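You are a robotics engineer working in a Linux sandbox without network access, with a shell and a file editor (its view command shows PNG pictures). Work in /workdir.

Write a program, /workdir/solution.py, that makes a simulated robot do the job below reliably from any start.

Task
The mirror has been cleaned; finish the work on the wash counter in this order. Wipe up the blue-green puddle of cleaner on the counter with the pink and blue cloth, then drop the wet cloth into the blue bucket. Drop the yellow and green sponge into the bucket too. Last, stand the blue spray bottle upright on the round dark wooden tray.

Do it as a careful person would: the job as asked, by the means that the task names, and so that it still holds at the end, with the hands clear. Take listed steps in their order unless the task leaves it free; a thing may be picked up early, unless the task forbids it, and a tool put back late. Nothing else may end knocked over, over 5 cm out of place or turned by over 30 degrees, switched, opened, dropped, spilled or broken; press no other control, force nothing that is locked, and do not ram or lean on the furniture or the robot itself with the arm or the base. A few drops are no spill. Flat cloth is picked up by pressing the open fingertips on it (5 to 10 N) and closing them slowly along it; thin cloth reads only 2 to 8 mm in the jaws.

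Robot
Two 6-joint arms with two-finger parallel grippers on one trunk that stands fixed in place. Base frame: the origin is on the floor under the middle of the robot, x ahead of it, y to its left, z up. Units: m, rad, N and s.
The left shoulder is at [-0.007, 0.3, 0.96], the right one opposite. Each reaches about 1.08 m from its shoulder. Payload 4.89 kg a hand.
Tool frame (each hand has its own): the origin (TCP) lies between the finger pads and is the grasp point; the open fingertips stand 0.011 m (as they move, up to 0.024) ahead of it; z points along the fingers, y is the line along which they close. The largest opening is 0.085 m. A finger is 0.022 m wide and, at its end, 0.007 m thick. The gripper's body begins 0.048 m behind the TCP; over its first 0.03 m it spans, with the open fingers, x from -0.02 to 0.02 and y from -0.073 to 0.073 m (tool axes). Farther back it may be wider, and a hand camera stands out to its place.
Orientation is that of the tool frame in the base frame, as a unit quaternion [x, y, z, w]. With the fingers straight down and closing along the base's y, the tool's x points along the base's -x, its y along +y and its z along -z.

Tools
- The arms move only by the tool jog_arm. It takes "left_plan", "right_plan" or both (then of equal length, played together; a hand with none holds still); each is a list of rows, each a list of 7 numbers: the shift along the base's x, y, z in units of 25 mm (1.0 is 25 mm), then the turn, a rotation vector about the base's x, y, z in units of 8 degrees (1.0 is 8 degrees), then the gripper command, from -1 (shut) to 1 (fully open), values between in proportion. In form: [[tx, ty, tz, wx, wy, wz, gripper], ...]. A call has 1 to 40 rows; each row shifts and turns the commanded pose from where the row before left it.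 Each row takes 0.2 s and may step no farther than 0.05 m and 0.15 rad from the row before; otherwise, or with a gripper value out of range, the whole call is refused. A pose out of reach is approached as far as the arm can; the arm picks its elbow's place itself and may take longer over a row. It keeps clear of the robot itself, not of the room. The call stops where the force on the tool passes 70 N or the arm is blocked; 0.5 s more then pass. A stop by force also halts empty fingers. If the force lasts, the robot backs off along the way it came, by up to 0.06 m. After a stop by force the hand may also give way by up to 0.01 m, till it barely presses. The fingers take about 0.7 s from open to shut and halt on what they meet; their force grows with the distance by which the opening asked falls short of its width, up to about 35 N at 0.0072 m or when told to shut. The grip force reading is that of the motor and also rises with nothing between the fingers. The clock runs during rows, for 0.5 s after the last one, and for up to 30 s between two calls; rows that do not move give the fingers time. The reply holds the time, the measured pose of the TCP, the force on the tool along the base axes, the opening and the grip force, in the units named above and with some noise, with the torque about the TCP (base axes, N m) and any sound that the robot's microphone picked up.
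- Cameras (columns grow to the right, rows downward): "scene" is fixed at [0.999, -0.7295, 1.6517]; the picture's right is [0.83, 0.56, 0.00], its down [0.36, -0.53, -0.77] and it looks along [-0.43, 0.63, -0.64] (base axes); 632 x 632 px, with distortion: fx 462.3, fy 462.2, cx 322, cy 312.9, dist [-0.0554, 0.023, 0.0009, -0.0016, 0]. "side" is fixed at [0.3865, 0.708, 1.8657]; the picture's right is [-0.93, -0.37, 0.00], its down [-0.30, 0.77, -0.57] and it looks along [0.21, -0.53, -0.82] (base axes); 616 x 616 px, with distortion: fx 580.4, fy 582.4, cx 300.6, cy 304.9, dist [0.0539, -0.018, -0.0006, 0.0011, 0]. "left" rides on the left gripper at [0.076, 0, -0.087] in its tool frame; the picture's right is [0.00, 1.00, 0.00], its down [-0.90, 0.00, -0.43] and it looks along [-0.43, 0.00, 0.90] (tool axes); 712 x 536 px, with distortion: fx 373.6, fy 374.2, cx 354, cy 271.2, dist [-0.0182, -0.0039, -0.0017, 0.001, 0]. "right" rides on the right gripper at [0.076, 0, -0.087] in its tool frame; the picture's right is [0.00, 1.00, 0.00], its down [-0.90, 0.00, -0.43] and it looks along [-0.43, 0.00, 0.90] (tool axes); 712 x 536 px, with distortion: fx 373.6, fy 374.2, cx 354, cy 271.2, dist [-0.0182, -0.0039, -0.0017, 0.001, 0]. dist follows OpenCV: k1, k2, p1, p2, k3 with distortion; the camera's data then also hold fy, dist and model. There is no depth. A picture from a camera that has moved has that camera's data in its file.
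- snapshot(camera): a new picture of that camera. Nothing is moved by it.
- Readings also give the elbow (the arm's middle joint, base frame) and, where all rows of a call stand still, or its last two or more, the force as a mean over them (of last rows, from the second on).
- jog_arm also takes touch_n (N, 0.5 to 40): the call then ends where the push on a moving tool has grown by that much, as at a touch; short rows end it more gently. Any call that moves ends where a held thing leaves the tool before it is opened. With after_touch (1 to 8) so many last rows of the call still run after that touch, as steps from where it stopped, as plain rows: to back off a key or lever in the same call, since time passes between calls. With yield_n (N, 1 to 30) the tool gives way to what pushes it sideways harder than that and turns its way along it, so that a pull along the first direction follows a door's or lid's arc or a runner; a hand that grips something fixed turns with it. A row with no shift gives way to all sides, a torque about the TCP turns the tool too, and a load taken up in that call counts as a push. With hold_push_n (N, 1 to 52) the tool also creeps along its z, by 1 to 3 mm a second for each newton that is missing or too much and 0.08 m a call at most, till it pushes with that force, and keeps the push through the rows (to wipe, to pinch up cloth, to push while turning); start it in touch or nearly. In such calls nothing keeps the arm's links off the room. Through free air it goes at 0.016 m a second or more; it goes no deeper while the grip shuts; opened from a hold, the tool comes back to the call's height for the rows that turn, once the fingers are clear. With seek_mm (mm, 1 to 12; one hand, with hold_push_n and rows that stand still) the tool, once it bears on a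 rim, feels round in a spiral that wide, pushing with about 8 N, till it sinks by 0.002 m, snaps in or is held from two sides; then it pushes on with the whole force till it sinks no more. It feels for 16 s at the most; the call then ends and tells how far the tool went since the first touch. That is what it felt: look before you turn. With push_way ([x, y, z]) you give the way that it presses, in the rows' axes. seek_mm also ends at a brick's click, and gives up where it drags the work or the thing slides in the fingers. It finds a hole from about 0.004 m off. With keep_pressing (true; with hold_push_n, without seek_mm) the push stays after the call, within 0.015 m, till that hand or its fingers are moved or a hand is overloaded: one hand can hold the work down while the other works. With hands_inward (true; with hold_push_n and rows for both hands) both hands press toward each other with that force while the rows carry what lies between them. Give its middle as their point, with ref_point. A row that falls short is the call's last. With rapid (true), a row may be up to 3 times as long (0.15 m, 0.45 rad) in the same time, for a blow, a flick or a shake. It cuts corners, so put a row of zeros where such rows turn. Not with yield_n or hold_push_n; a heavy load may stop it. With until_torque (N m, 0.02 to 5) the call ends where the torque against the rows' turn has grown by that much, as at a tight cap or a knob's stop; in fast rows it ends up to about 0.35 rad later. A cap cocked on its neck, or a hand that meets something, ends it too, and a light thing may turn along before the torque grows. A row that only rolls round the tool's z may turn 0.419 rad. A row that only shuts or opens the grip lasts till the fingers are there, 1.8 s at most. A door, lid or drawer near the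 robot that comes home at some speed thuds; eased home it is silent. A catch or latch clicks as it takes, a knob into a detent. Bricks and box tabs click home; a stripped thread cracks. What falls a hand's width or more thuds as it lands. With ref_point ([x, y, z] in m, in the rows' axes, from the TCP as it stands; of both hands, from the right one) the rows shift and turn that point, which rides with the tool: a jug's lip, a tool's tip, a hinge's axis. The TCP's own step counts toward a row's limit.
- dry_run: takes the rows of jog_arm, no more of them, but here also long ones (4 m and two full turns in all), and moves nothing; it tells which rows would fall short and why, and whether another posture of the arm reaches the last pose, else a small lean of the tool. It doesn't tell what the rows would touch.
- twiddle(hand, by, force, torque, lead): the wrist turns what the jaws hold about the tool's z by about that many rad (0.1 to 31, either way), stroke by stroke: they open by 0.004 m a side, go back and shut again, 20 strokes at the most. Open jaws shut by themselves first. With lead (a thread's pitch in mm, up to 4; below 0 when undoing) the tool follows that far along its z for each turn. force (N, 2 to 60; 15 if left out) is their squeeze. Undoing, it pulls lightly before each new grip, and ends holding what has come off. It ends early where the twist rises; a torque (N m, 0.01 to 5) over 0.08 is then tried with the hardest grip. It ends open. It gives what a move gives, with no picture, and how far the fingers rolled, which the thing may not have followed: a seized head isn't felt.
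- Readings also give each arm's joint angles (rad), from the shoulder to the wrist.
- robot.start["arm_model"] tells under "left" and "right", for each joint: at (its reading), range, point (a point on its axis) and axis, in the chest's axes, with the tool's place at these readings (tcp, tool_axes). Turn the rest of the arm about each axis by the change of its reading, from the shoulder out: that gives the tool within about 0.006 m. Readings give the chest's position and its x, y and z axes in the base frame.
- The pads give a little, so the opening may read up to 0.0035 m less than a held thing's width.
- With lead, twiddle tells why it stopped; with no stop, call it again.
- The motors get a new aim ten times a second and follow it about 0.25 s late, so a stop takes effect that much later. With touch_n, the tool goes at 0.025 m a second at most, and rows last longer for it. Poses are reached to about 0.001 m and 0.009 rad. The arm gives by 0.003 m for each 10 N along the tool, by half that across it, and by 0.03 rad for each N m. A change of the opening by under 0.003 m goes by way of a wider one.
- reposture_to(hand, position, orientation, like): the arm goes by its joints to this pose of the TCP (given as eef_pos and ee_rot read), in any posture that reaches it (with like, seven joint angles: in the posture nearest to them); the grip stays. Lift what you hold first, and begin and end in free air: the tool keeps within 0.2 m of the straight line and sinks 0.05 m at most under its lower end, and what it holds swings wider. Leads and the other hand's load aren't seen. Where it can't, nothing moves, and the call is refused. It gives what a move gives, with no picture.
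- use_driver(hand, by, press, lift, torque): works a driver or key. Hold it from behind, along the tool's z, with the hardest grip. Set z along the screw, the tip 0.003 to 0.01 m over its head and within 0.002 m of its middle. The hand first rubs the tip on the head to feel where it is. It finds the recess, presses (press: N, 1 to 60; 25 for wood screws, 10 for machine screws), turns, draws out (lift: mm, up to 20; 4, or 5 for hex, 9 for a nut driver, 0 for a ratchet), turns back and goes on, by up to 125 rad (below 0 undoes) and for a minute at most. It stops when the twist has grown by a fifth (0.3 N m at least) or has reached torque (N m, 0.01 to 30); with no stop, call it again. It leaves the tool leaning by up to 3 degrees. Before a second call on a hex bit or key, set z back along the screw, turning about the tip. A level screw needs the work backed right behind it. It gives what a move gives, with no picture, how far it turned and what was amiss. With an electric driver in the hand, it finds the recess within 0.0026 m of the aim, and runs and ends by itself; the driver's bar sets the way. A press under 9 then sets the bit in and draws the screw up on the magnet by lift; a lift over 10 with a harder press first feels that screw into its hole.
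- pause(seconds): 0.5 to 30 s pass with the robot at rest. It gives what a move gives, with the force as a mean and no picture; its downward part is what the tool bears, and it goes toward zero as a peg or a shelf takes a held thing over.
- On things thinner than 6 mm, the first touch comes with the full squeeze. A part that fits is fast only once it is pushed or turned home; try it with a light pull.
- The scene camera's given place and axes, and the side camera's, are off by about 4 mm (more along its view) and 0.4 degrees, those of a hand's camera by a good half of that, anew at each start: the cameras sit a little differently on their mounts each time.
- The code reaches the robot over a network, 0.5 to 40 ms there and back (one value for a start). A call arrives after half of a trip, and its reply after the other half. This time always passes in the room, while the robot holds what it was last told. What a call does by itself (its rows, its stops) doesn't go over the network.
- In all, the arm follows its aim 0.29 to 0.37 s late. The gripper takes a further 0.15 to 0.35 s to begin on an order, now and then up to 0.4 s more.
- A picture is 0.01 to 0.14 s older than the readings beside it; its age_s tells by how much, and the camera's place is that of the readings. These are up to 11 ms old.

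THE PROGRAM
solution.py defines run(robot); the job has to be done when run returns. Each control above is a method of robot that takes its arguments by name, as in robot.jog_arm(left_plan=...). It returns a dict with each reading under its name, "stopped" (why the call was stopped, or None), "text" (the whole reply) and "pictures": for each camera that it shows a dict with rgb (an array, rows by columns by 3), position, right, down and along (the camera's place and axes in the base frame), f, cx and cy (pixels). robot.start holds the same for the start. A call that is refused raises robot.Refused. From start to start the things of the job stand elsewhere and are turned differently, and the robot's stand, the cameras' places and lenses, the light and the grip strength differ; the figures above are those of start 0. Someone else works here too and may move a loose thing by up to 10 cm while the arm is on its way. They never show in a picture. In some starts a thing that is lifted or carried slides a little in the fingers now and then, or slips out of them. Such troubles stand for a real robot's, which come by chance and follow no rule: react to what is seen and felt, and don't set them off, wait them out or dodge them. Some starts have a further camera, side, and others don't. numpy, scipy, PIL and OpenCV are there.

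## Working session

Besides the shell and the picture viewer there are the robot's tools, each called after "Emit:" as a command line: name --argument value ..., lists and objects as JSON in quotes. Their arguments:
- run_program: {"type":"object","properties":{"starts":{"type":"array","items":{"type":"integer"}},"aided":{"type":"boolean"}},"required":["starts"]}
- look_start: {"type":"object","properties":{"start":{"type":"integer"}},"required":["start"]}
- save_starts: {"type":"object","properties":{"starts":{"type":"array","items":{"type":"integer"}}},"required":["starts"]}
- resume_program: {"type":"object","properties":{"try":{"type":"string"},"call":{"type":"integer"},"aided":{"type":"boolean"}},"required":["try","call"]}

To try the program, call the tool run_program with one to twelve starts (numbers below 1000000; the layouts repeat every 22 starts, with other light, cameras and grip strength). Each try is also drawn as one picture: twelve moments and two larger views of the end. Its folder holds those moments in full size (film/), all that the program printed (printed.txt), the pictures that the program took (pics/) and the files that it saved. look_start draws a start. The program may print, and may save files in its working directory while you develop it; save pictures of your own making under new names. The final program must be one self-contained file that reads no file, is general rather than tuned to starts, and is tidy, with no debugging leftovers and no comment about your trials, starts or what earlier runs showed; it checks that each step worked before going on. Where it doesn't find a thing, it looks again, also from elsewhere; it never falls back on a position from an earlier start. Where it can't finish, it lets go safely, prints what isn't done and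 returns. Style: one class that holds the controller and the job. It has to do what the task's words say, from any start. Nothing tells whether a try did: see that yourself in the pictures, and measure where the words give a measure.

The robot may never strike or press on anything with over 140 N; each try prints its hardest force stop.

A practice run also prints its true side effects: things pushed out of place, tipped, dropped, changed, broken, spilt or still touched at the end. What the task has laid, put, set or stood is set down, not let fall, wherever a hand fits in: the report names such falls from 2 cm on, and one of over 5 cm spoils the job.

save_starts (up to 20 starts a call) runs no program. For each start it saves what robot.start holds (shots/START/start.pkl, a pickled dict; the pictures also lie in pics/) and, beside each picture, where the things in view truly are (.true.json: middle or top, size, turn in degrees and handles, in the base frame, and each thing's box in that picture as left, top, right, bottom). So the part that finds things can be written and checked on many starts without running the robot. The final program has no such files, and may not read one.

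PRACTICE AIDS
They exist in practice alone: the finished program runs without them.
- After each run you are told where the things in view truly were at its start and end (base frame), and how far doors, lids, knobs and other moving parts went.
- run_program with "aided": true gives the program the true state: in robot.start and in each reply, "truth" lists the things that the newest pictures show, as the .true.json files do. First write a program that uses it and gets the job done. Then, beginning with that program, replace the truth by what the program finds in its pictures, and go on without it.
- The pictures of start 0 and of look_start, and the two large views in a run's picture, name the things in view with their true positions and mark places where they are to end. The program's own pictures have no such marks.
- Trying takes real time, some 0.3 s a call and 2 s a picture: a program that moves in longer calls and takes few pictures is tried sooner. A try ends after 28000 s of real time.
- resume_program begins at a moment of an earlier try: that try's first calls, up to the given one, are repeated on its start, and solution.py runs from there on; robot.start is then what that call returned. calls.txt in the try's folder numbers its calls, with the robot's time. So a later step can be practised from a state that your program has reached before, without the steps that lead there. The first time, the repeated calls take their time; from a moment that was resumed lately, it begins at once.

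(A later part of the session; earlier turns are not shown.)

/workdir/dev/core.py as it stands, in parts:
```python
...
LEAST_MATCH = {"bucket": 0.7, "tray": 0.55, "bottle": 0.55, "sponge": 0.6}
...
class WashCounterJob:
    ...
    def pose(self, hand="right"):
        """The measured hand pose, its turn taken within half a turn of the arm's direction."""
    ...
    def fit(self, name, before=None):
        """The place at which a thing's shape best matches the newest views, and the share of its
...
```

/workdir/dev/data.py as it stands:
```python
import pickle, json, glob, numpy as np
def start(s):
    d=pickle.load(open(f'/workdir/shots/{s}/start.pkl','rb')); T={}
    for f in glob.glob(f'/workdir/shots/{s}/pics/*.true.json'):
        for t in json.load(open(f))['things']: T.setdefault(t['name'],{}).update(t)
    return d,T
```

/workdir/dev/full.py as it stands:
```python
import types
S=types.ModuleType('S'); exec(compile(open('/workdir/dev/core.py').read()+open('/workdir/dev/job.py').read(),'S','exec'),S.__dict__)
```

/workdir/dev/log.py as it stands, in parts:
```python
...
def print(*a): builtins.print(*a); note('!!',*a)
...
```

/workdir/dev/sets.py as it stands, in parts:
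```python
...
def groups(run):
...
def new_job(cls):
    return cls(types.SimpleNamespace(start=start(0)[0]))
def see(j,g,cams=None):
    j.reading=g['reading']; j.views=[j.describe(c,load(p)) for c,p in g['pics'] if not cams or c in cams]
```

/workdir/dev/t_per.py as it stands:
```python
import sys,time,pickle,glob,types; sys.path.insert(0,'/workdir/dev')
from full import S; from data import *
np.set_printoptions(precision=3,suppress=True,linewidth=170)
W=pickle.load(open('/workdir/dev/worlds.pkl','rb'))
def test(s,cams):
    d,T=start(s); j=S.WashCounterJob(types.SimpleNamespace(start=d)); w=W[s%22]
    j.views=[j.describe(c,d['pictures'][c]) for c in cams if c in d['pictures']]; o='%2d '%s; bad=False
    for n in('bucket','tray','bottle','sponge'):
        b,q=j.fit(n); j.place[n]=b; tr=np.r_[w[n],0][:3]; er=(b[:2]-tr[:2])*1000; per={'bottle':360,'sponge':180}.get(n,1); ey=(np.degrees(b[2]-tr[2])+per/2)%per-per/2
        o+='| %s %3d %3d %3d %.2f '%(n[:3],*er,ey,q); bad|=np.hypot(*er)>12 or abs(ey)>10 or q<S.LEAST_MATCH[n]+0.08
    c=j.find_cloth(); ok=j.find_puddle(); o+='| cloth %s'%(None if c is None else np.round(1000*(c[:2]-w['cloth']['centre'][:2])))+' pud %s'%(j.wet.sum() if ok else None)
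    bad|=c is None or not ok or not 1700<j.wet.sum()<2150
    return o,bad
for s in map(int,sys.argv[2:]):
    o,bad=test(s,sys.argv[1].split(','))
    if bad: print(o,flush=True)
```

```bash
cd /workdir/dev; cat > t_moved.py <<'E'
from sets import *
from full import S
np.set_printoptions(precision=3,suppress=True,linewidth=170)
rng=np.random.default_rng(0)
for run in sys.argv[1:]:
    j=new_job(S.WashCounterJob); G=groups(run); see(j,G[0]); res={}
    for g in G[1:]:
        if len(g['pics'])<3: continue
        see(j,g); T=g['truth']
        for name,key,z in(('bottle','glass cleaner spray',0.935),('bucket','bucket',0.932),('sponge','sponge',0.816),('tray','round tray',0.805)):
            t=T[key]
            if abs(t[2]-z)>0.003 or name=='tray' and abs(T['glass cleaner spray'][2]-0.935)<0.003: continue
            if name in('bucket','sponge') and rng.random()<0.6: continue
            true=np.r_[t[:2],t[3] if name=='bottle' else 0]; a=rng.uniform(0,7); r=rng.uniform(0.04,0.1)
            before=true+[r*np.cos(a),r*np.sin(a),rng.uniform(-0.5,0.5)*(name in('bottle','sponge'))]
            p,m=j.fit(name,before); e=np.linalg.norm(p[:2]-true[:2]); ey=np.degrees((p[2]-true[2]+np.pi)%(2*np.pi)-np.pi)*(name=='bottle')
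            ok=m>S.LEAST_MATCH[name] and e<0.015 and abs(ey)<20; res.setdefault(name,[]).append(ok)
            if not ok: print('  ',run,g['n'],len(g['pics']),name,'err %.0f mm %.0f deg match %.2f'%(e*1000,ey,m),'hand',j.pose()[:3],flush=True)
    print(run,{k:f"{sum(v)}/{len(v)}" for k,v in res.items()},flush=True)
E
export OMP_NUM_THREADS=1; (python3 t_per.py right,left $(seq 5020 5029);python3 t_moved.py 011_start61 011_start62 011_start65 011_start70 011_start71 011_start73 009_start47) > /tmp/a.txt 2>&1 & (python3 t_per.py right,left $(seq 5030 5039); python3 t_moved.py 011_start74 011_start75 011_start79 011_start81 011_start82 009_start55 009_start58) >/tmp/b.txt 2>&1; wait; cat /tmp/a.txt /tmp/b.txt; for r in ../runs/009_* ../runs/011_*; do ls $r/pics | grep -c 000_side; done | tr '\n' ' '
```

```text
5023 | buc  -4  -2   0 0.99 | tra  -7   0   0 0.86 | bot  -6   1   0 0.90 | spo  -1   0   0 0.92 | cloth None pud 1970
   011_start61 6 4 bottle err 7 mm 78 deg match 0.70 hand [ 0.886 -0.202  0.97 ]
   011_start61 54 4 bottle err 10 mm -81 deg match 0.59 hand [ 0.693 -0.074  0.977]
   011_start61 59 4 bottle err 11 mm 1 deg match 0.55 hand [ 0.645 -0.02   0.898]
   011_start61 74 4 bottle err 9 mm -6 deg match 0.47 hand [0.558 0.375 1.181]
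   011_start61 84 4 bottle err 5 mm -16 deg match 0.51 hand [ 0.527 -0.297  0.967]
   011_start61 96 4 bottle err 9 mm -6 deg match 0.47 hand [0.561 0.377 1.18 ]
011_start61 {'bottle': '5/11', 'sponge': '6/6', 'bucket': '4/4', 'tray': '1/1'}
   011_start62 16 4 bottle err 5 mm -109 deg match 0.76 hand [0.598 0.016 0.898]
011_start62 {'bottle': '6/7', 'bucket': '3/3', 'sponge': '4/4', 'tray': '1/1'}
   011_start65 16 4 bottle err 51 mm 6 deg match 0.61 hand [ 0.591 -0.09   0.899]
011_start65 {'bottle': '8/9', 'sponge': '6/6', 'bucket': '7/7', 'tray': '1/1'}
   011_start70 65 4 bottle err 3 mm -5 deg match 0.54 hand [0.591 0.369 1.179]
   011_start70 88 4 bottle err 4 mm -6 deg match 0.54 hand [0.592 0.371 1.179]
011_start70 {'bottle': '7/9', 'bucket': '4/4', 'sponge': '1/1', 'tray': '1/1'}
   011_start71 16 4 bottle err 7 mm 31 deg match 0.76 hand [ 0.642 -0.041  0.898]
011_start71 {'bottle': '8/9', 'sponge': '4/4', 'bucket': '5/5', 'tray': '1/1'}
   011_start73 45 4 bottle err 13 mm -170 deg match 0.54 hand [ 0.688 -0.03   0.898]
011_start73 {'bottle': '8/9', 'bucket': '5/5', 'sponge': '3/3', 'tray': '1/1'}
   009_start47 70 4 bottle err 13 mm 169 deg match 0.57 hand [ 0.503 -0.059  0.968]
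009_start47 {'bottle': '10/11', 'sponge': '5/5', 'bucket': '3/3', 'tray': '1/1'}
5031 | buc   1  -1   0 0.99 | tra  -8   2   0 0.82 | bot   0   4   3 0.85 | spo   0   0   0 0.94 | cloth [8. 3.] pud 1288
011_start74 {'bottle': '9/9', 'sponge': '4/4', 'bucket': '2/2', 'tray': '1/1'}
011_start75 {'bottle': '9/9', 'bucket': '3/3', 'sponge': '4/4', 'tray': '1/1'}
011_start79 {'bottle': '9/9', 'bucket': '2/2', 'sponge': '3/3', 'tray': '1/1'}
011_start81 {'bottle': '9/9', 'bucket': '5/5', 'sponge': '5/5', 'tray': '1/1'}
   011_start82 16 4 bottle err 3 mm -166 deg match 0.68 hand [ 0.645 -0.084  0.898]
011_start82 {'bottle': '6/7', 'bucket': '3/3', 'sponge': '3/3', 'tray': '1/1'}
   009_start55 50 4 bottle err 4 mm 177 deg match 0.69 hand [ 0.597 -0.127  1.046]
009_start55 {'bottle': '9/10', 'bucket': '5/5', 'sponge': '3/3', 'tray': '1/1'}
009_start58 {'bottle': '11/11', 'sponge': '7/7', 'bucket': '2/2', 'tray': '1/1'}
2 2 2 2 2 2 2 2 2 2 2 2 2 2 2 2 2 2 2 2 
```

```bash
cd /workdir/dev; ls; wc -l core.py job.py; cat core.py
```

```text
base.py
cam.py
core.py
core_v1.py
core_v2.py
data.py
dbg_fit.py
e1.py
e2.py
e3.py
e4.py
e5.py
e6.py
e7.py
full.py
gen.py
job.py
job_v1.py
job_v2.py
kin.py
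lg.sh
log.py
mock.py
mockall.sh
mont.py
per.py
replay.py
sets.py
show.py
summ.py
t_bin.py
t_bin2.py
t_close.py
t_col.py
t_exp.py
t_kin.py
t_mock.py
t_moved.py
t_per.py
t_pud.py
t_sp.py
t_tight.py
t_tight2.py
t_track.py
t_wet.py
t_wet2.py
t_wet3.py
t_wet4.py
worlds.pkl
worlds22.pkl
xbase.py
  517 core.py
  460 job.py
  977 total
"""Wipe up the puddle, drop the cloth and the sponge into the bucket, stand the spray on the tray.

A hand pose is six numbers: the TCP, the turn about the vertical, and the lean of the fingers
about the hand's own two level axes. A thing's place on the counter is (x, y, turn).
"""
import cv2
import numpy as np
from scipy.spatial.transform import Rotation

UP = np.array([0.0, 0.0, 1.0])
FINGERS_DOWN = np.diag([-1.0, 1.0, -1.0])
COUNTER_Z = 0.8
SEARCH_X, SEARCH_Y, GRID = (0.36, 1.1), (-0.5, 0.62), 0.002
BUCKET_HEIGHT, BUCKET_FOOT_RADIUS, BUCKET_RIM_RADIUS = 0.265, 0.094, 0.135
TRAY_RADIUS, TRAY_RIM_HEIGHT, TRAY_FLOOR_HEIGHT = 0.151, 0.03, 0.005
SPONGE_SIZE = np.array([0.09, 0.06, 0.032])
BOTTLE_HEIGHT = 0.27
HEAD_CORNERS = np.array([[-0.044, -0.0125, 0.24], [0.032, 0.0125, BOTTLE_HEIGHT]])
LEAST_MATCH = {"bucket": 0.7, "tray": 0.55, "bottle": 0.55, "sponge": 0.6}
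COLOURS_IN_LIGHT = {"cloth": ["pink"], "sponge": ["green", "yellow"]}
COLOURS_IN_SHADE = {"cloth": ["reddish"], "sponge": ["greenish"]}
DROPLET_AREA, SPOT_LENGTH = 7e-5, 0.075

WIDEST, THINNEST_HOLD = 0.085, 0.001
CAMERA_PLACE, CAMERA_ALONG = np.array([0.076, 0.0, -0.087]), np.array([-0.43, 0.0, 0.9])
TURNS = (-3.1, 3.9)
CLOTH_BALLS = np.array([(x, 0, 0.03, 0.035) for x in (-0.055, 0, 0.055)])
SPONGE_BALLS = np.array([(x, 0, 0.008, 0.034) for x in (-0.035, 0, 0.035)])
HEAD_GRASP_HEIGHT, CARRY_HEIGHT = 0.256, 0.052
ATTEMPTS, WIPING_ROUNDS = 10, 5

LEFT_ASIDE = np.array([0.34, 0.50, 1.42, -0.45, 0.17, 0.0])
LOOKOUTS = np.array([[[0.38, 0.14, 1.42, -0.17, 0.14, 0.0], [0.48, -0.20, 1.42, 0.0, 0.15, 0.0]],
                     [[0.52, 0.22, 1.33, -0.5, 0.15, 0.0], [0.52, -0.38, 1.33, 0.4, 0.1, 0.0]],
                     [[0.34, 0.50, 1.42, -0.45, 0.17, 0.0], [0.66, -0.12, 1.28, 0.0, -0.2, 0.0]]])
LEFT_WATCH, RIGHT_WATCH = LOOKOUTS[0]


class WashCounterJob:
    def __init__(self, robot):
        self.robot = robot
        self.reading = robot.start
        self.fixed_cameras = [c for c in ("scene", "side") if c in robot.start["pictures"]]
        self.rng = np.random.default_rng(1)
        self.grip = {"left": 1.0, "right": 1.0}
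        self.place = {}
        self.held = None
        self.load = np.zeros((0, 4))
        self.counter_colour = {}
        self.views = []
        self.cloth = None
        self.wet = self.near_puddle = self.puddle_size = None
        self.binned = set()
        self.grid = np.stack(np.meshgrid(np.arange(*SEARCH_X, GRID), np.arange(*SEARCH_Y, GRID), COUNTER_Z), -1)[:, :, 0]
        self.shoulder = {hand: np.add(robot.start["chest position"], model["point"][0])
                         for hand, model in robot.start["arm_model"].items()}

    # ------------------------------------------------------------------ geometry

    @staticmethod
    def unit(v):
        return v / np.linalg.norm(v, axis=-1, keepdims=True)

    @staticmethod
    def tool_axes(poses):
        """Rotation matrices of the tool for an array of hand poses."""
        zero = np.zeros(len(poses))
        turn = Rotation.from_rotvec(np.c_[zero, zero, poses[:, 3]])
        lean = Rotation.from_rotvec(np.c_[poses[:, 5], -poses[:, 4], zero])
        return (turn * lean).as_matrix() @ FINGERS_DOWN

    @staticmethod
    def circle(radius, z, count=36):
        t = np.linspace(0, 2 * np.pi, count, endpoint=False)
        return np.c_[radius * np.cos(t), radius * np.sin(t), np.full(count, z)]

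    @staticmethod
    def placed(points, places):
        """Points of a thing in the base frame, for each of its possible places."""
        c, s = np.cos(places[:, 2:3]), np.sin(places[:, 2:3])
        x, y, z = points.T
        return np.stack([places[:, :1] + c * x - s * y, places[:, 1:2] + s * x + c * y,
                         COUNTER_Z + z + 0 * c], -1)

    @staticmethod
    def box_distance(points, place, middle_z, half, rounding):
        x, y = points[..., 0] - place[0], points[..., 1] - place[1]
        c, s = np.cos(place[2]), np.sin(place[2])
        local = (c * x + s * y, c * y - s * x, points[..., 2] - COUNTER_Z - middle_z)
        outside = [np.maximum(np.abs(q) - h + rounding, 0) for q, h in zip(local, half)]
        return np.sqrt(sum(q * q for q in outside)) - rounding

    def pose(self, hand="right"):
        """The measured hand pose, its turn taken within half a turn of the arm's direction."""
        position = np.array(self.reading[hand + "_eef_pos"])
        frame = Rotation.from_quat(self.reading[hand + "_ee_rot"]).as_matrix() @ FINGERS_DOWN
        axis = np.cross(frame[2], UP)
        size = np.linalg.norm(axis)
        lean = axis / max(size, 1e-9) * np.arctan2(size, frame[2, 2])
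        level = frame @ Rotation.from_rotvec(lean).as_matrix().T
        base, *_, roll = self.reading[hand + "_joint angles"]
        near = (base - roll) * (1 if hand == "right" else -1)
        turn = near + (np.arctan2(level[1, 0], level[0, 0]) - near + np.pi) % (2 * np.pi) - np.pi
        return np.r_[position, turn, -lean[1], lean[0]]

    # ------------------------------------------------------------------ model of the arm

    def body(self, hand, poses):
        """Balls that enclose the arm, its hand and its load: centres, radii, which of them are
        fingers or load, and how far each pose is within the joints' ranges, scaled like a gap."""
        shoulder, side = self.shoulder[hand], 1 if hand == "right" else -1
        axes = self.tool_axes(poses)
        wrist3 = poses[:, :3] - 0.242 * axes[:, :, 2]
        out = wrist3 - shoulder
        heading = np.arctan2(out[:, 1], out[:, 0]) - side * np.arcsin(
            np.minimum(0.134 / np.hypot(out[:, 0], out[:, 1]), 1))
        ahead = np.c_[np.cos(heading), np.sin(heading), 0 * heading]
        inward = side * np.cross(UP, ahead)
        link = side * np.cross(axes[:, :, 2], inward)
        bend = np.linalg.norm(link, axis=1)
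        link /= bend[:, None]
        wrist2 = wrist3 - 0.1 * link
        wrist1 = wrist2 - 0.127 * inward
        forward, rise = ((wrist1 - shoulder) * ahead).sum(1), wrist1[:, 2] - shoulder[2]
        span = np.hypot(forward, rise)
        lift = np.arctan2(rise, forward) + np.arccos(
            np.clip((0.425 ** 2 + span ** 2 - 0.392 ** 2) / (0.85 * span), -1, 1))
        elbow = shoulder + 0.425 * (np.cos(lift)[:, None] * ahead + np.sin(lift)[:, None] * UP)
        roll = np.arctan2((axes[:, :, 1] * link).sum(1), -(axes[:, :, 0] * link).sum(1))
        roll += 2 * np.pi * np.round((side * (heading - poses[:, 3]) - roll) / (2 * np.pi))
        in_range = np.minimum.reduce([3 * (0.81 - span), span - 0.22, forward - 0.07,
                                      0.2 * (bend - 0.3), 0.2 * (3.0 - abs(roll))])

        limbs = [((shoulder + elbow) / 2 + 0.138 * inward, elbow + 0.138 * inward, 4, 0.062),
                 (elbow + 0.16 * inward, elbow + 0.02 * inward, 3, 0.065),
                 (elbow + 0.007 * inward, wrist1, 12, 0.057),
                 (wrist1 - 0.01 * inward, wrist2, 5, 0.052),
                 (wrist2 - 0.01 * link, wrist3, 4, 0.05)]
        arm = np.stack([a + t * (b - a) for a, b, n, _ in limbs for t in np.linspace(0, 1, n)], 1)
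        half = self.reading[hand + "_gripper_width"] / 2
        palm = [(0, 0, -0.255, 0.05), (0, 0, -0.215, 0.05), (0, 0, -0.18, 0.043), (0, 0, -0.14, 0.043),
                (0, 0, -0.105, 0.043), (-0.045, 0, -0.11, 0.025), (0.055, 0, -0.12, 0.015),
                (0.082, 0, -0.1, 0.026)]
        palm += [ball for s in (-1, 1) for ball in ((0, s * 0.047, -0.085, 0.024),
                                                    (0, s * (0.025 + 0.7 * half), -0.055, 0.021))]
        tips = [ball for s in (-1, 1) for ball in ((0, s * (half + 0.012), -0.028, 0.016),
                                                   (0, s * (half + 0.003), 0.005, 0.013))]
        tool = np.vstack([palm, tips] + ([self.load] if hand == "right" else []))
        centres = np.concatenate([arm, poses[:, None, :3] + tool[:, :3] @ axes.transpose(0, 2, 1)], 1)
        radii = np.r_[[r for *_, n, r in limbs for _ in range(n)], tool[:, 3]]
        return centres, radii, np.arange(len(radii)) >= arm.shape[1] + len(palm), in_range

    def distances(self, points):
        """The distance of points from each thing that the arm could meet."""
        height = points[..., 2] - COUNTER_Z
        found = {"counter": height + 0.008,
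                 "toiletries": np.hypot(np.maximum(1.06 - points[..., 0], 0), np.maximum(height - 0.07, 0))}
        for name, place in self.place.items():
            off = np.hypot(points[..., 0] - place[0], points[..., 1] - place[1])
            if name == "bottle":
                found[name] = np.minimum(
                    self.box_distance(points, place, 0.07, (0.053, 0.029, 0.1), 0.02),
                    self.box_distance(points, place, 0.22, (0.057, 0.017, 0.05), 0.005))
            elif name == "bucket":
                level = np.clip(height, 0, BUCKET_HEIGHT)
                wall = np.interp(level, [0, 0.2, BUCKET_HEIGHT], [0.09, 0.122, 0.136])
                found[name] = np.hypot(off - wall, height - level) - 0.012
            elif name == "tray":
                found[name] = np.hypot(off - TRAY_RADIUS + 0.01, height - TRAY_RIM_HEIGHT + 0.015) - 0.012
            elif name == "sponge":
                found[name] = self.box_distance(points, place, SPONGE_SIZE[2] / 2, SPONGE_SIZE / 2, 0.003)
        return found

    def clearance(self, poses, touching=(), hand="right"):
        """The smallest gap to the room, the other arm and the joints' limits at each pose.
        The fingers and their load may come up to the things named in touching."""
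        shape = np.shape(poses)[:-1]
        centres, radii, tips, in_range = self.body(hand, np.reshape(poses, (-1, 6)))
        gap = np.minimum(in_range, 0.15)
        for name, distance in self.distances(centres).items():
            counted = ~tips if name in touching else slice(None)
            gap = np.minimum(gap, (distance - radii)[:, counted].min(1))
        other = "left" if hand == "right" else "right"
        others, other_radii, *_ = self.body(other, self.pose(other)[None])
        near, far = centres[:, ::2], others[0, 1::2]
        squares = (near ** 2).sum(-1)[..., None] + (far ** 2).sum(-1) - 2 * near @ far.T
        between = np.sqrt(np.abs(squares)) - radii[::2, None] - other_radii[1::2]
        return np.minimum(gap, between.min((1, 2)) - 0.03).reshape(shape)

    # ------------------------------------------------------------------ moving

    @staticmethod
    def length(steps):
        """How far the hand's parts go, at most, in these steps of pose."""
        return np.linalg.norm(steps[..., :3], axis=-1) + 0.25 * np.linalg.norm(steps[..., 3:], axis=-1)

    def route(self, goal, touching=(), hand="right"):
        """Way points to goal that keep the whole arm clear. A load is kept over the stretch of
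        counter between the two ends as far as can be."""
        start = self.pose(hand)
        ends = np.maximum(self.clearance(np.array([start, goal]), touching, hand), -0.03)
        shares = np.linspace(0, 1, 16)[:, None]
        loaded = hand == "right" and self.held is not None

        def rate(vias):
            corners = np.concatenate([np.tile(start, (len(vias), 1, 1)), vias,
                                      np.tile(goal, (len(vias), 1, 1))], 1)
            legs = np.diff(corners, axis=1)
            poses = (corners[:, :-1, None] + shares * legs[:, :, None]).reshape(len(vias), -1, 6)
            wanted = np.minimum(ends[0] + 0.2 * self.length(poses - start),
                                ends[1] + 0.2 * self.length(poses - goal))
            gap = self.clearance(poses, touching, hand)
            lack = np.maximum(np.minimum(wanted, 0.05) - gap, 0)
            safe = (gap >= np.minimum(wanted - 0.008, 0.015)).all(1)
            astray = abs(vias - np.clip(vias, np.minimum(start, goal), np.maximum(start, goal)))[..., :2].sum((1, 2))
            return self.length(legs).sum(1) + 20 * (lack.max(1) + lack.mean(1)) + 5 * ~safe + 2 * loaded * astray, safe

        best = np.array([start + t * (goal - start) for t in (1 / 3, 2 / 3)])
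        cost, safe = rate(best[None])
        if safe[0] and cost[0] < self.length(goal - start) + 0.05:
            return [goal]
        spread = np.array([0.09, 0.09, 0.09, 0.3, 0.25, 0.25])
        for round_ in range(24):
            vias = best + self.rng.normal(size=(70, 2, 6)) * spread * 0.7 ** (round_ % 8 / (1 if safe[0] else 2))
            if round_ % 8 == 0:
                progress = self.rng.uniform([[0], [0.6]], [[0.4], [1]], (70, 2, 6))
                vias = start + progress * (goal - start) + 0.4 * (vias - best)
                vias[..., 2] = np.maximum(vias[..., 2], self.rng.uniform(0.95, 1.35, (70, 1)))
            vias[0] = best
            cost, safe = rate(vias)
            best, safe = vias[cost.argmin()], safe[[cost.argmin()]]
            if safe[0] and round_ >= 6:
                return [*best, goal]
        raise RuntimeError("there is no clear way for the arm")

    def rows(self, corners, hand="right", step=0.04, touching=None):
        """Rows through the corners, at most step long. With touching they are eased at both
        ends and shortened where the arm passes close to something."""
        corners = np.array([self.pose(hand), *corners])
        marks = np.r_[0, np.cumsum(self.length(np.diff(corners, axis=0)) + 1e-9)]

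        def along(where):
            return np.stack([np.interp(where, marks, c) for c in corners.T], -1)

        fine = np.linspace(0, marks[-1], int(marks[-1] / 0.005) + 2)
        stride = np.full(len(fine), step)
        if touching is not None:
            from_corner = np.abs(fine[:, None] - marks).min(1)
            gap = self.clearance(along(fine), touching, hand)
            from_end = np.minimum(fine, marks[-1] - fine)
            stride = np.minimum.reduce([stride, np.maximum(0.5 * gap + 0.3 * from_corner, 0.01),
                                        0.008 + 0.6 * from_end])
        turning = np.linalg.norm(np.gradient(along(fine)[:, 3:], fine, axis=0), axis=1)
        count = np.r_[0, np.cumsum(np.diff(fine) * np.maximum(1 / stride, turning / 0.125)[1:])]
        poses = along(np.interp(np.linspace(0, count[-1], int(count[-1]) + 2), count, fine))
        frames = Rotation.from_matrix(self.tool_axes(poses))
        turns = (frames[1:] * frames[:-1].inv()).as_rotvec()
        return np.c_[np.diff(poses[:, :3], axis=0) / 0.025, turns / np.radians(8),
                     np.full(len(turns), self.grip[hand])]
< truncated lines 315-325 >
....reading["stopped"]:
                    return True
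                raise RuntimeError(self.reading["stopped"])
        return False

    def travel(self, goal, touching=(), hand="right"):
        if self.length(goal - self.pose(hand)) > 0.006:
            self.jog(self.rows(self.route(goal, touching, hand), hand, touching=touching), hand)

    def feel_towards(self, *corners, force=3):
        """Go slowly through the corners; returns whether a touch ended it."""
        return self.jog(self.rows(corners, step=0.005), touch_n=force)

    def set_opening(self, width, steps=1, **options):
        value = 2 * width / WIDEST - 1
        values = np.r_[np.linspace(self.grip["right"], value, steps + 1)[1:], value, value]
        self.grip["right"] = value
        self.jog(np.c_[np.zeros((len(values), 6)), values], **options)

    def release(self, steps=1):
        self.held, self.load = None, self.load[:0]
        self.set_opening(WIDEST, steps)

    # ------------------------------------------------------------------ pictures

    @staticmethod
    def rays(view, pixels):
        lens = np.array([[view["f"], 0, view["cx"]], [0, view["fy"], view["cy"]], [0, 0, 1]])
        flat = cv2.undistortPoints(pixels.reshape(-1, 1, 2).astype(float), lens, view["dist"])
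        flat = flat.reshape(pixels.shape)
        return flat[..., :1] * view["right"] + flat[..., 1:] * view["down"] + view["along"]

    @staticmethod
    def project(view, points):
        """The columns and rows at which points appear."""
        q = (points - view["position"]) @ np.array([view["right"], view["down"], view["along"]]).T
        depth = np.maximum(q[..., 2], 1e-3)
        x, y = np.clip(q[..., 0] / depth, -1.3, 1.3), np.clip(q[..., 1] / depth, -1.3, 1.3)
        k1, k2, p1, p2, k3 = view["dist"]
        r2 = x * x + y * y
        gain = 1 + r2 * (k1 + r2 * (k2 + r2 * k3))
        u = view["f"] * (x * gain + 2 * p1 * x * y + p2 * (r2 + 2 * x * x)) + view["cx"]
        v = view["fy"] * (y * gain + 2 * p2 * x * y + p1 * (r2 + 2 * y * y)) + view["cy"]
        return u.astype(np.float32), v.astype(np.float32)

    def sample(self, view, image, points):
        """The image's values where an array (rows, columns, 3) of points appears; 0 outside it."""
        return cv2.remap(image, *self.project(view, points), cv2.INTER_LINEAR)

    def outline(self, view, points):
        """The part of a picture that the hull of these points covers."""
        mask = np.zeros(view["hidden"].shape, np.uint8)
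        cv2.fillConvexPoly(mask, cv2.convexHull(np.stack(self.project(view, points), -1).astype(np.int32)), 1)
        return mask > 0

    def describe(self, camera, picture):
        """Sort a picture's pixels by colour, taken against the counter's own colour in it,
        and mark those that the robot itself covers."""
        view = {"fy": picture["f"], "dist": np.zeros(5), **picture, "camera": camera}
        for key in ("position", "right", "down", "along", "dist"):
            view[key] = np.asarray(view[key], float)
        light = np.log(cv2.GaussianBlur(view["rgb"].astype(np.float32), (0, 0), 0.8) + 4)
        colour = np.dstack([light[..., 0] - light[..., 1], light[..., 2] - light[..., 1], light[..., 1]])
        height, width = colour.shape[:2]
        row, column = np.mgrid[2:height:4, 2:width:4]
        rays = self.unit(self.rays(view, np.dstack([column, row])))
        hidden = np.zeros(row.shape, bool)
        for hand in ("left", "right"):
            centres, radii, *_ = self.body(hand, self.pose(hand)[None])
            to_ball = centres[0] - view["position"]
            squares, depth = (to_ball ** 2).sum(1), rays @ to_ball.T
            hidden |= ((depth > 0) & (squares - depth ** 2 < radii ** 2) & (squares > (radii + 0.005) ** 2)).any(-1)
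        spot = view["position"] + rays * (COUNTER_Z - view["position"][2]) / np.minimum(rays[..., 2:], -1e-6)
        coarse = colour[row, column]
        counter = ~hidden & (abs(spot[..., 0] - 0.75) < 0.33) & (abs(spot[..., 1] - 0.15) < 0.5) & (coarse[..., 2] > 3.3)
        if camera not in self.counter_colour:
            beige = counter & (coarse[..., 1] < -0.2) & (coarse[..., 0] > -0.1)
            self.counter_colour[camera] = np.median(coarse[beige if beige.any() else ~hidden], 0)
        counter &= (abs(coarse - self.counter_colour[camera])[..., :2] < 0.1).all(-1)
        if counter.sum() > 400:
            self.counter_colour[camera][2] = np.median(coarse[counter, 2])
        red, blue, bright = np.moveaxis(colour - self.counter_colour[camera], -1, 0)
        view["hidden"] = cv2.resize(hidden.astype(np.uint8), (width, height), interpolation=cv2.INTER_NEAREST) > 0
        colours = view["is"] = {
            "counter": (abs(red) < 0.12) & (abs(blue) < 0.17) & (bright > -0.9),
            "blue": (blue > 0.6) & (red < -0.2),
            "bluish": (blue > 0.4) & (red < -0.08),
            "teal": (red < -0.55) & (blue > 0.12) & (blue < 0.6),
            "green": (red < -0.35) & (blue < 0.12),
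            "yellow": (abs(red) < 0.15) & (blue < -0.22),
            "greenish": (red + blue < 0) & (blue < 0.3),
            "white": (abs(red + 0.085) < 0.07) & (abs(blue - 0.29) < 0.1) & (bright > -0.4),
            "reddish": (red > 0.03) & (blue > 0.08) & (red + blue > 0.24),
            "dark": (bright < -0.9) & (red > -0.15),
            "puddle": (red < -0.15) & (red > -0.38) & (blue > 0.02) & (blue < 0.3) & (bright > -1.0)}
        colours["pink"] = colours["reddish"] & (bright > -0.95)
        tint = np.clip((blue / 2 - red) * 200 + 128, 0, 255).astype(np.uint8)
        drops = tint > cv2.medianBlur(tint, 25) + 20.0
        solid = np.any([colours[c] for c in ("bluish", "green", "pink", "dark")], 0)
        colours["wet"] = (colours["puddle"] | drops) & ~self.grown(solid, 4)
        colours["dry"] = colours["counter"] & ~self.grown(colours["puddle"] | drops, 2)
        return view

    @staticmethod
    def grown(mask, by):
        return cv2.dilate(mask.astype(np.uint8), cv2.getStructuringElement(cv2.MORPH_ELLIPSE, (2 * by + 1,) * 2)) > 0

    def look(self, *cameras):
        self.views = [self.describe(c, self.robot.snapshot(camera=c)["pictures"][c]) for c in cameras]

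    @staticmethod
    def colour_mask(view, colours):
        mask = np.zeros_like(view["hidden"])
        for colour in colours:
            mask |= view["is"][colour]
        return mask & ~view["hidden"]

    # ------------------------------------------------------------------ finding things

    def shape(self, name):
        """A thing's parts, the telling ones first: points on each, their colours, and colours
        that may stand before them. A halo of points just outside it marks its edge."""
        if name == "bucket":
            def wall(offset):
                return np.vstack([self.circle(np.interp(t, [0, 1], [BUCKET_FOOT_RADIUS, BUCKET_RIM_RADIUS]) + offset,
                                              t * BUCKET_HEIGHT, 37) for t in (0.02, 0.25, 0.5, 0.75, 0.99)])
            return [(wall(-0.002), ["blue", "bluish"], ["dark", "white"])], wall(0.014)
        if name == "tray":
            rings = [self.circle(TRAY_RADIUS - 0.005, TRAY_RIM_HEIGHT - 0.002, 49), self.circle(0.12, 0.015, 25)]
            return ([(np.vstack(rings), ["dark"], ["pink", "blue", "teal"])],
                    self.circle(TRAY_RADIUS + 0.008, TRAY_RIM_HEIGHT, 49))
        if name == "sponge":
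            block = [(x, y, z) for x in np.linspace(-0.47, 0.47, 9) for y in np.linspace(-0.46, 0.46, 5)
                     for z in (0.06, 0.5, 0.97) if z > 0.9 or max(abs(x), abs(y)) > 0.45]
            edge = [(x, y, z) for x in np.linspace(-0.55, 0.55, 9) for y in np.linspace(-0.57, 0.57, 5)
                    for z in (0, 0.5, 1) if max(abs(x), abs(y)) > 0.5]
            return [(block * SPONGE_SIZE, ["green", "yellow"], ["blue", "teal", "pink"])], edge * SPONGE_SIZE
        body = np.vstack([self.circle(1, z, 13) * [np.interp(z, [0.1, 0.115, 0.14, 0.185], [0.052, 0.049, 0.036, 0.013]),
                                                   np.interp(z, [0.1, 0.14, 0.185], [0.028, 0.023, 0.013]), 1]
                          for z in np.arange(0.008, 0.205, 0.016)])
        collar = np.vstack([self.circle(0.015, z, 13) for z in (0.212, 0.224)])
        nozzle = [(x, y, z) for x in (-0.056, -0.052, -0.048) for y in (-0.005, 0, 0.005) for z in (0.256, 0.266)]
        trigger = [(x, y, z) for x, z in ((-0.037, 0.236), (-0.041, 0.222), (-0.042, 0.208)) for y in (-0.004, 0, 0.004)]
        head = [(x, y, z) for x in np.linspace(-0.042, 0.026, 9) for y in (-0.011, 0.011) for z in (0.247, 0.258, 0.268)]
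        return ([(body[body[:, 2] > 0.1], ["blue", "bluish"], ["teal"]),
                 (np.array(head), ["white"], ["teal"]),
                 (np.array(nozzle), ["teal"], []),
                 (np.vstack([collar, trigger]), ["teal"], []),
                 (body[body[:, 2] < 0.1], ["blue", "bluish", "teal"], ["white"])],
                body[body[:, 2] > 0.05] * [1.2, 1.35, 1])

    @staticmethod
    def behind_head(view, points, places):
        """Which of the bottle's points its own head hides from the camera, at each place."""
        x, y, z = (view["position"] - np.c_[places[:, :2], np.full(len(places), COUNTER_Z)]).T
        c, s = np.cos(places[:, 2]), np.sin(places[:, 2])
        sight = np.c_[c * x + s * y, c * y - s * x, z][:, None] - points + 1e-9
        low, high = (HEAD_CORNERS[0] - points) / sight, (HEAD_CORNERS[1] - points) / sight
        return np.maximum(np.minimum(low, high).max(-1), 0) < np.maximum(low, high).min(-1)

    @staticmethod
    def apart(name, places, other):
        """How far places of a thing are from another place, a turn counted by how far its ends go."""
        period = np.pi if name == "sponge" else 2 * np.pi
        turned = (places[..., 2] - other[2] + period / 2) % period - period / 2
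        return np.hypot(np.linalg.norm(places[..., :2] - other[:2], axis=-1), 0.05 * turned)

    def fit(self, name, before=None):
        """The place at which a thing's shape best matches the newest views, and the share of its
        visible points that match there (0 if too little of it shows). If its place before is
        given, it is sought near there, and another place must match clearly better."""
        parts, halo = self.shape(name)
        terms = []
        for view in self.views:
            weight = 1.0 if view["camera"] in self.grip else 0.3
            for index, (points, colours, covers) in enumerate(parts):
                hit = self.colour_mask(view, colours)
                miss = ~(hit | self.colour_mask(view, covers) | view["hidden"])
                terms.append((view, np.dstack([hit, miss]) * weight, points, index))
            clear = ~(self.colour_mask(view, parts[0][1]) | view["hidden"])
            terms.append((view, np.dstack([clear, 0 * clear]) * weight, halo, len(parts)))
        terms = [(view, cv2.GaussianBlur(image.astype(np.float32), (0, 0), 1.0), *rest) for view, image, *rest in terms]

        def tally(places, thin=1, first=len(parts) + 1):
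            counts = np.zeros((first, len(places), 2))
            for view, image, points, index in terms:
                if index < first:
                    found = self.sample(view, image, self.placed(points[::thin], places))
                    if name == "bottle" and index != 1 and first > 2:
                        found[self.behind_head(view, points[::thin], places)] = 0
                    counts[index] += found.mean(1)
            return counts

        def score(places, thin):
            counts = tally(places, thin)
            hits, misses = np.moveaxis(counts[:-1], -1, 0)
            doubt = 0 if before is None else 1 - np.exp(-(self.apart(name, places, before) / 0.018) ** 2)
            return ((np.sqrt(hits) - 0.7 * misses).mean(0) - 0.3 * misses[0]
                    + 0.3 * counts[-1, :, 0] * np.minimum(hits[0], 1) - 0.15 * doubt)

        turns = {"bottle": np.arange(24), "sponge": np.arange(12)}.get(name, np.zeros(1)) * np.pi / 12
        step = 0.02 if len(turns) == 1 else 0.01

        def climb(places, rounds, thin):
            for round_ in rounds:
                best = places[score(places, thin).argmax()]
                spread = np.array([0.8 * step, 0.8 * step, 0.25 * (len(turns) > 1)]) * 0.7 ** round_
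                places = np.vstack([best, best + self.rng.normal(size=(60, 3)) * spread])
            return places[score(places, thin).argmax()]

        ranges = (SEARCH_X, SEARCH_Y) if before is None else [(c - 0.14, c + 0.14) for c in before[:2]]
        grid = np.stack(np.meshgrid(*[np.arange(*r, step) for r in ranges], 0.0), -1).reshape(-1, 3)
        likely = (tally(grid, 4, min(len(parts), 2)) @ [1.0, -0.1]).min(0)
        peaks = [] if before is None else [climb(before[None], range(1, 5), 1)]
        for _ in range(4 if before is None else 2):
            off = np.linalg.norm(grid - grid[likely.argmax()], axis=1)
            seeds = np.array([(x, y, turn) for x, y, _ in grid[off < 2.1 * step] for turn in turns])
            peaks += [climb(half, range(4), 2) for half in (seeds[seeds[:, 2] < 3], seeds[seeds[:, 2] >= 3]) if len(half)]
            likely[off < 5 * step] = -np.inf
        best = climb(np.array(peaks), range(2, 10), 1)
        hits, misses = tally(best[None])[:-1, 0].T
        shown = hits.mean() > 0.15 and (name != "bottle" or before is not None or hits[2] + hits[3] > 0.15)
        return best, shown * hits.sum() / (hits.sum() + misses.sum() + 1e-9)

    def hull(self, name):
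        """Points that enclose a standing thing at its place."""
        parts, halo = self.shape(name)
        return self.placed(np.vstack([halo] + [points for points, *_ in parts]), self.place[name][None])[0]

    def level_map(self, colours, against, height):
        """The views' votes for these colours and against them, on the grid raised to this height.
        What the bottle, the bucket or the sponge cover has no vote."""
        votes = 0
        for view in self.views:
            image = np.dstack([self.colour_mask(view, colours), self.colour_mask(view, against)]).astype(np.float32)
            for name in self.place.keys() - {"tray"}:
                image[self.outline(view, self.hull(name))] = 0
            weight = 1.0 if view["camera"] in self.grip else 0.6
            votes = votes + weight * self.sample(view, image, self.grid + height * UP)
        return votes[..., 0], votes[..., 1]

    @staticmethod
    def patches(mask, thinnest):
        """The connected parts of a map, the largest first, with gaps closed and specks left out."""
        brush = np.ones((round(thinnest / GRID) | 1,) * 2, np.uint8)
        mask = cv2.morphologyEx(cv2.morphologyEx(mask.astype(np.uint8), cv2.MORPH_OPEN, brush), cv2.MORPH_CLOSE, brush)
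        count, labels = cv2.connectedComponents(mask)
        return sorted((labels == k for k in range(1, count)), key=np.sum, reverse=True)
```

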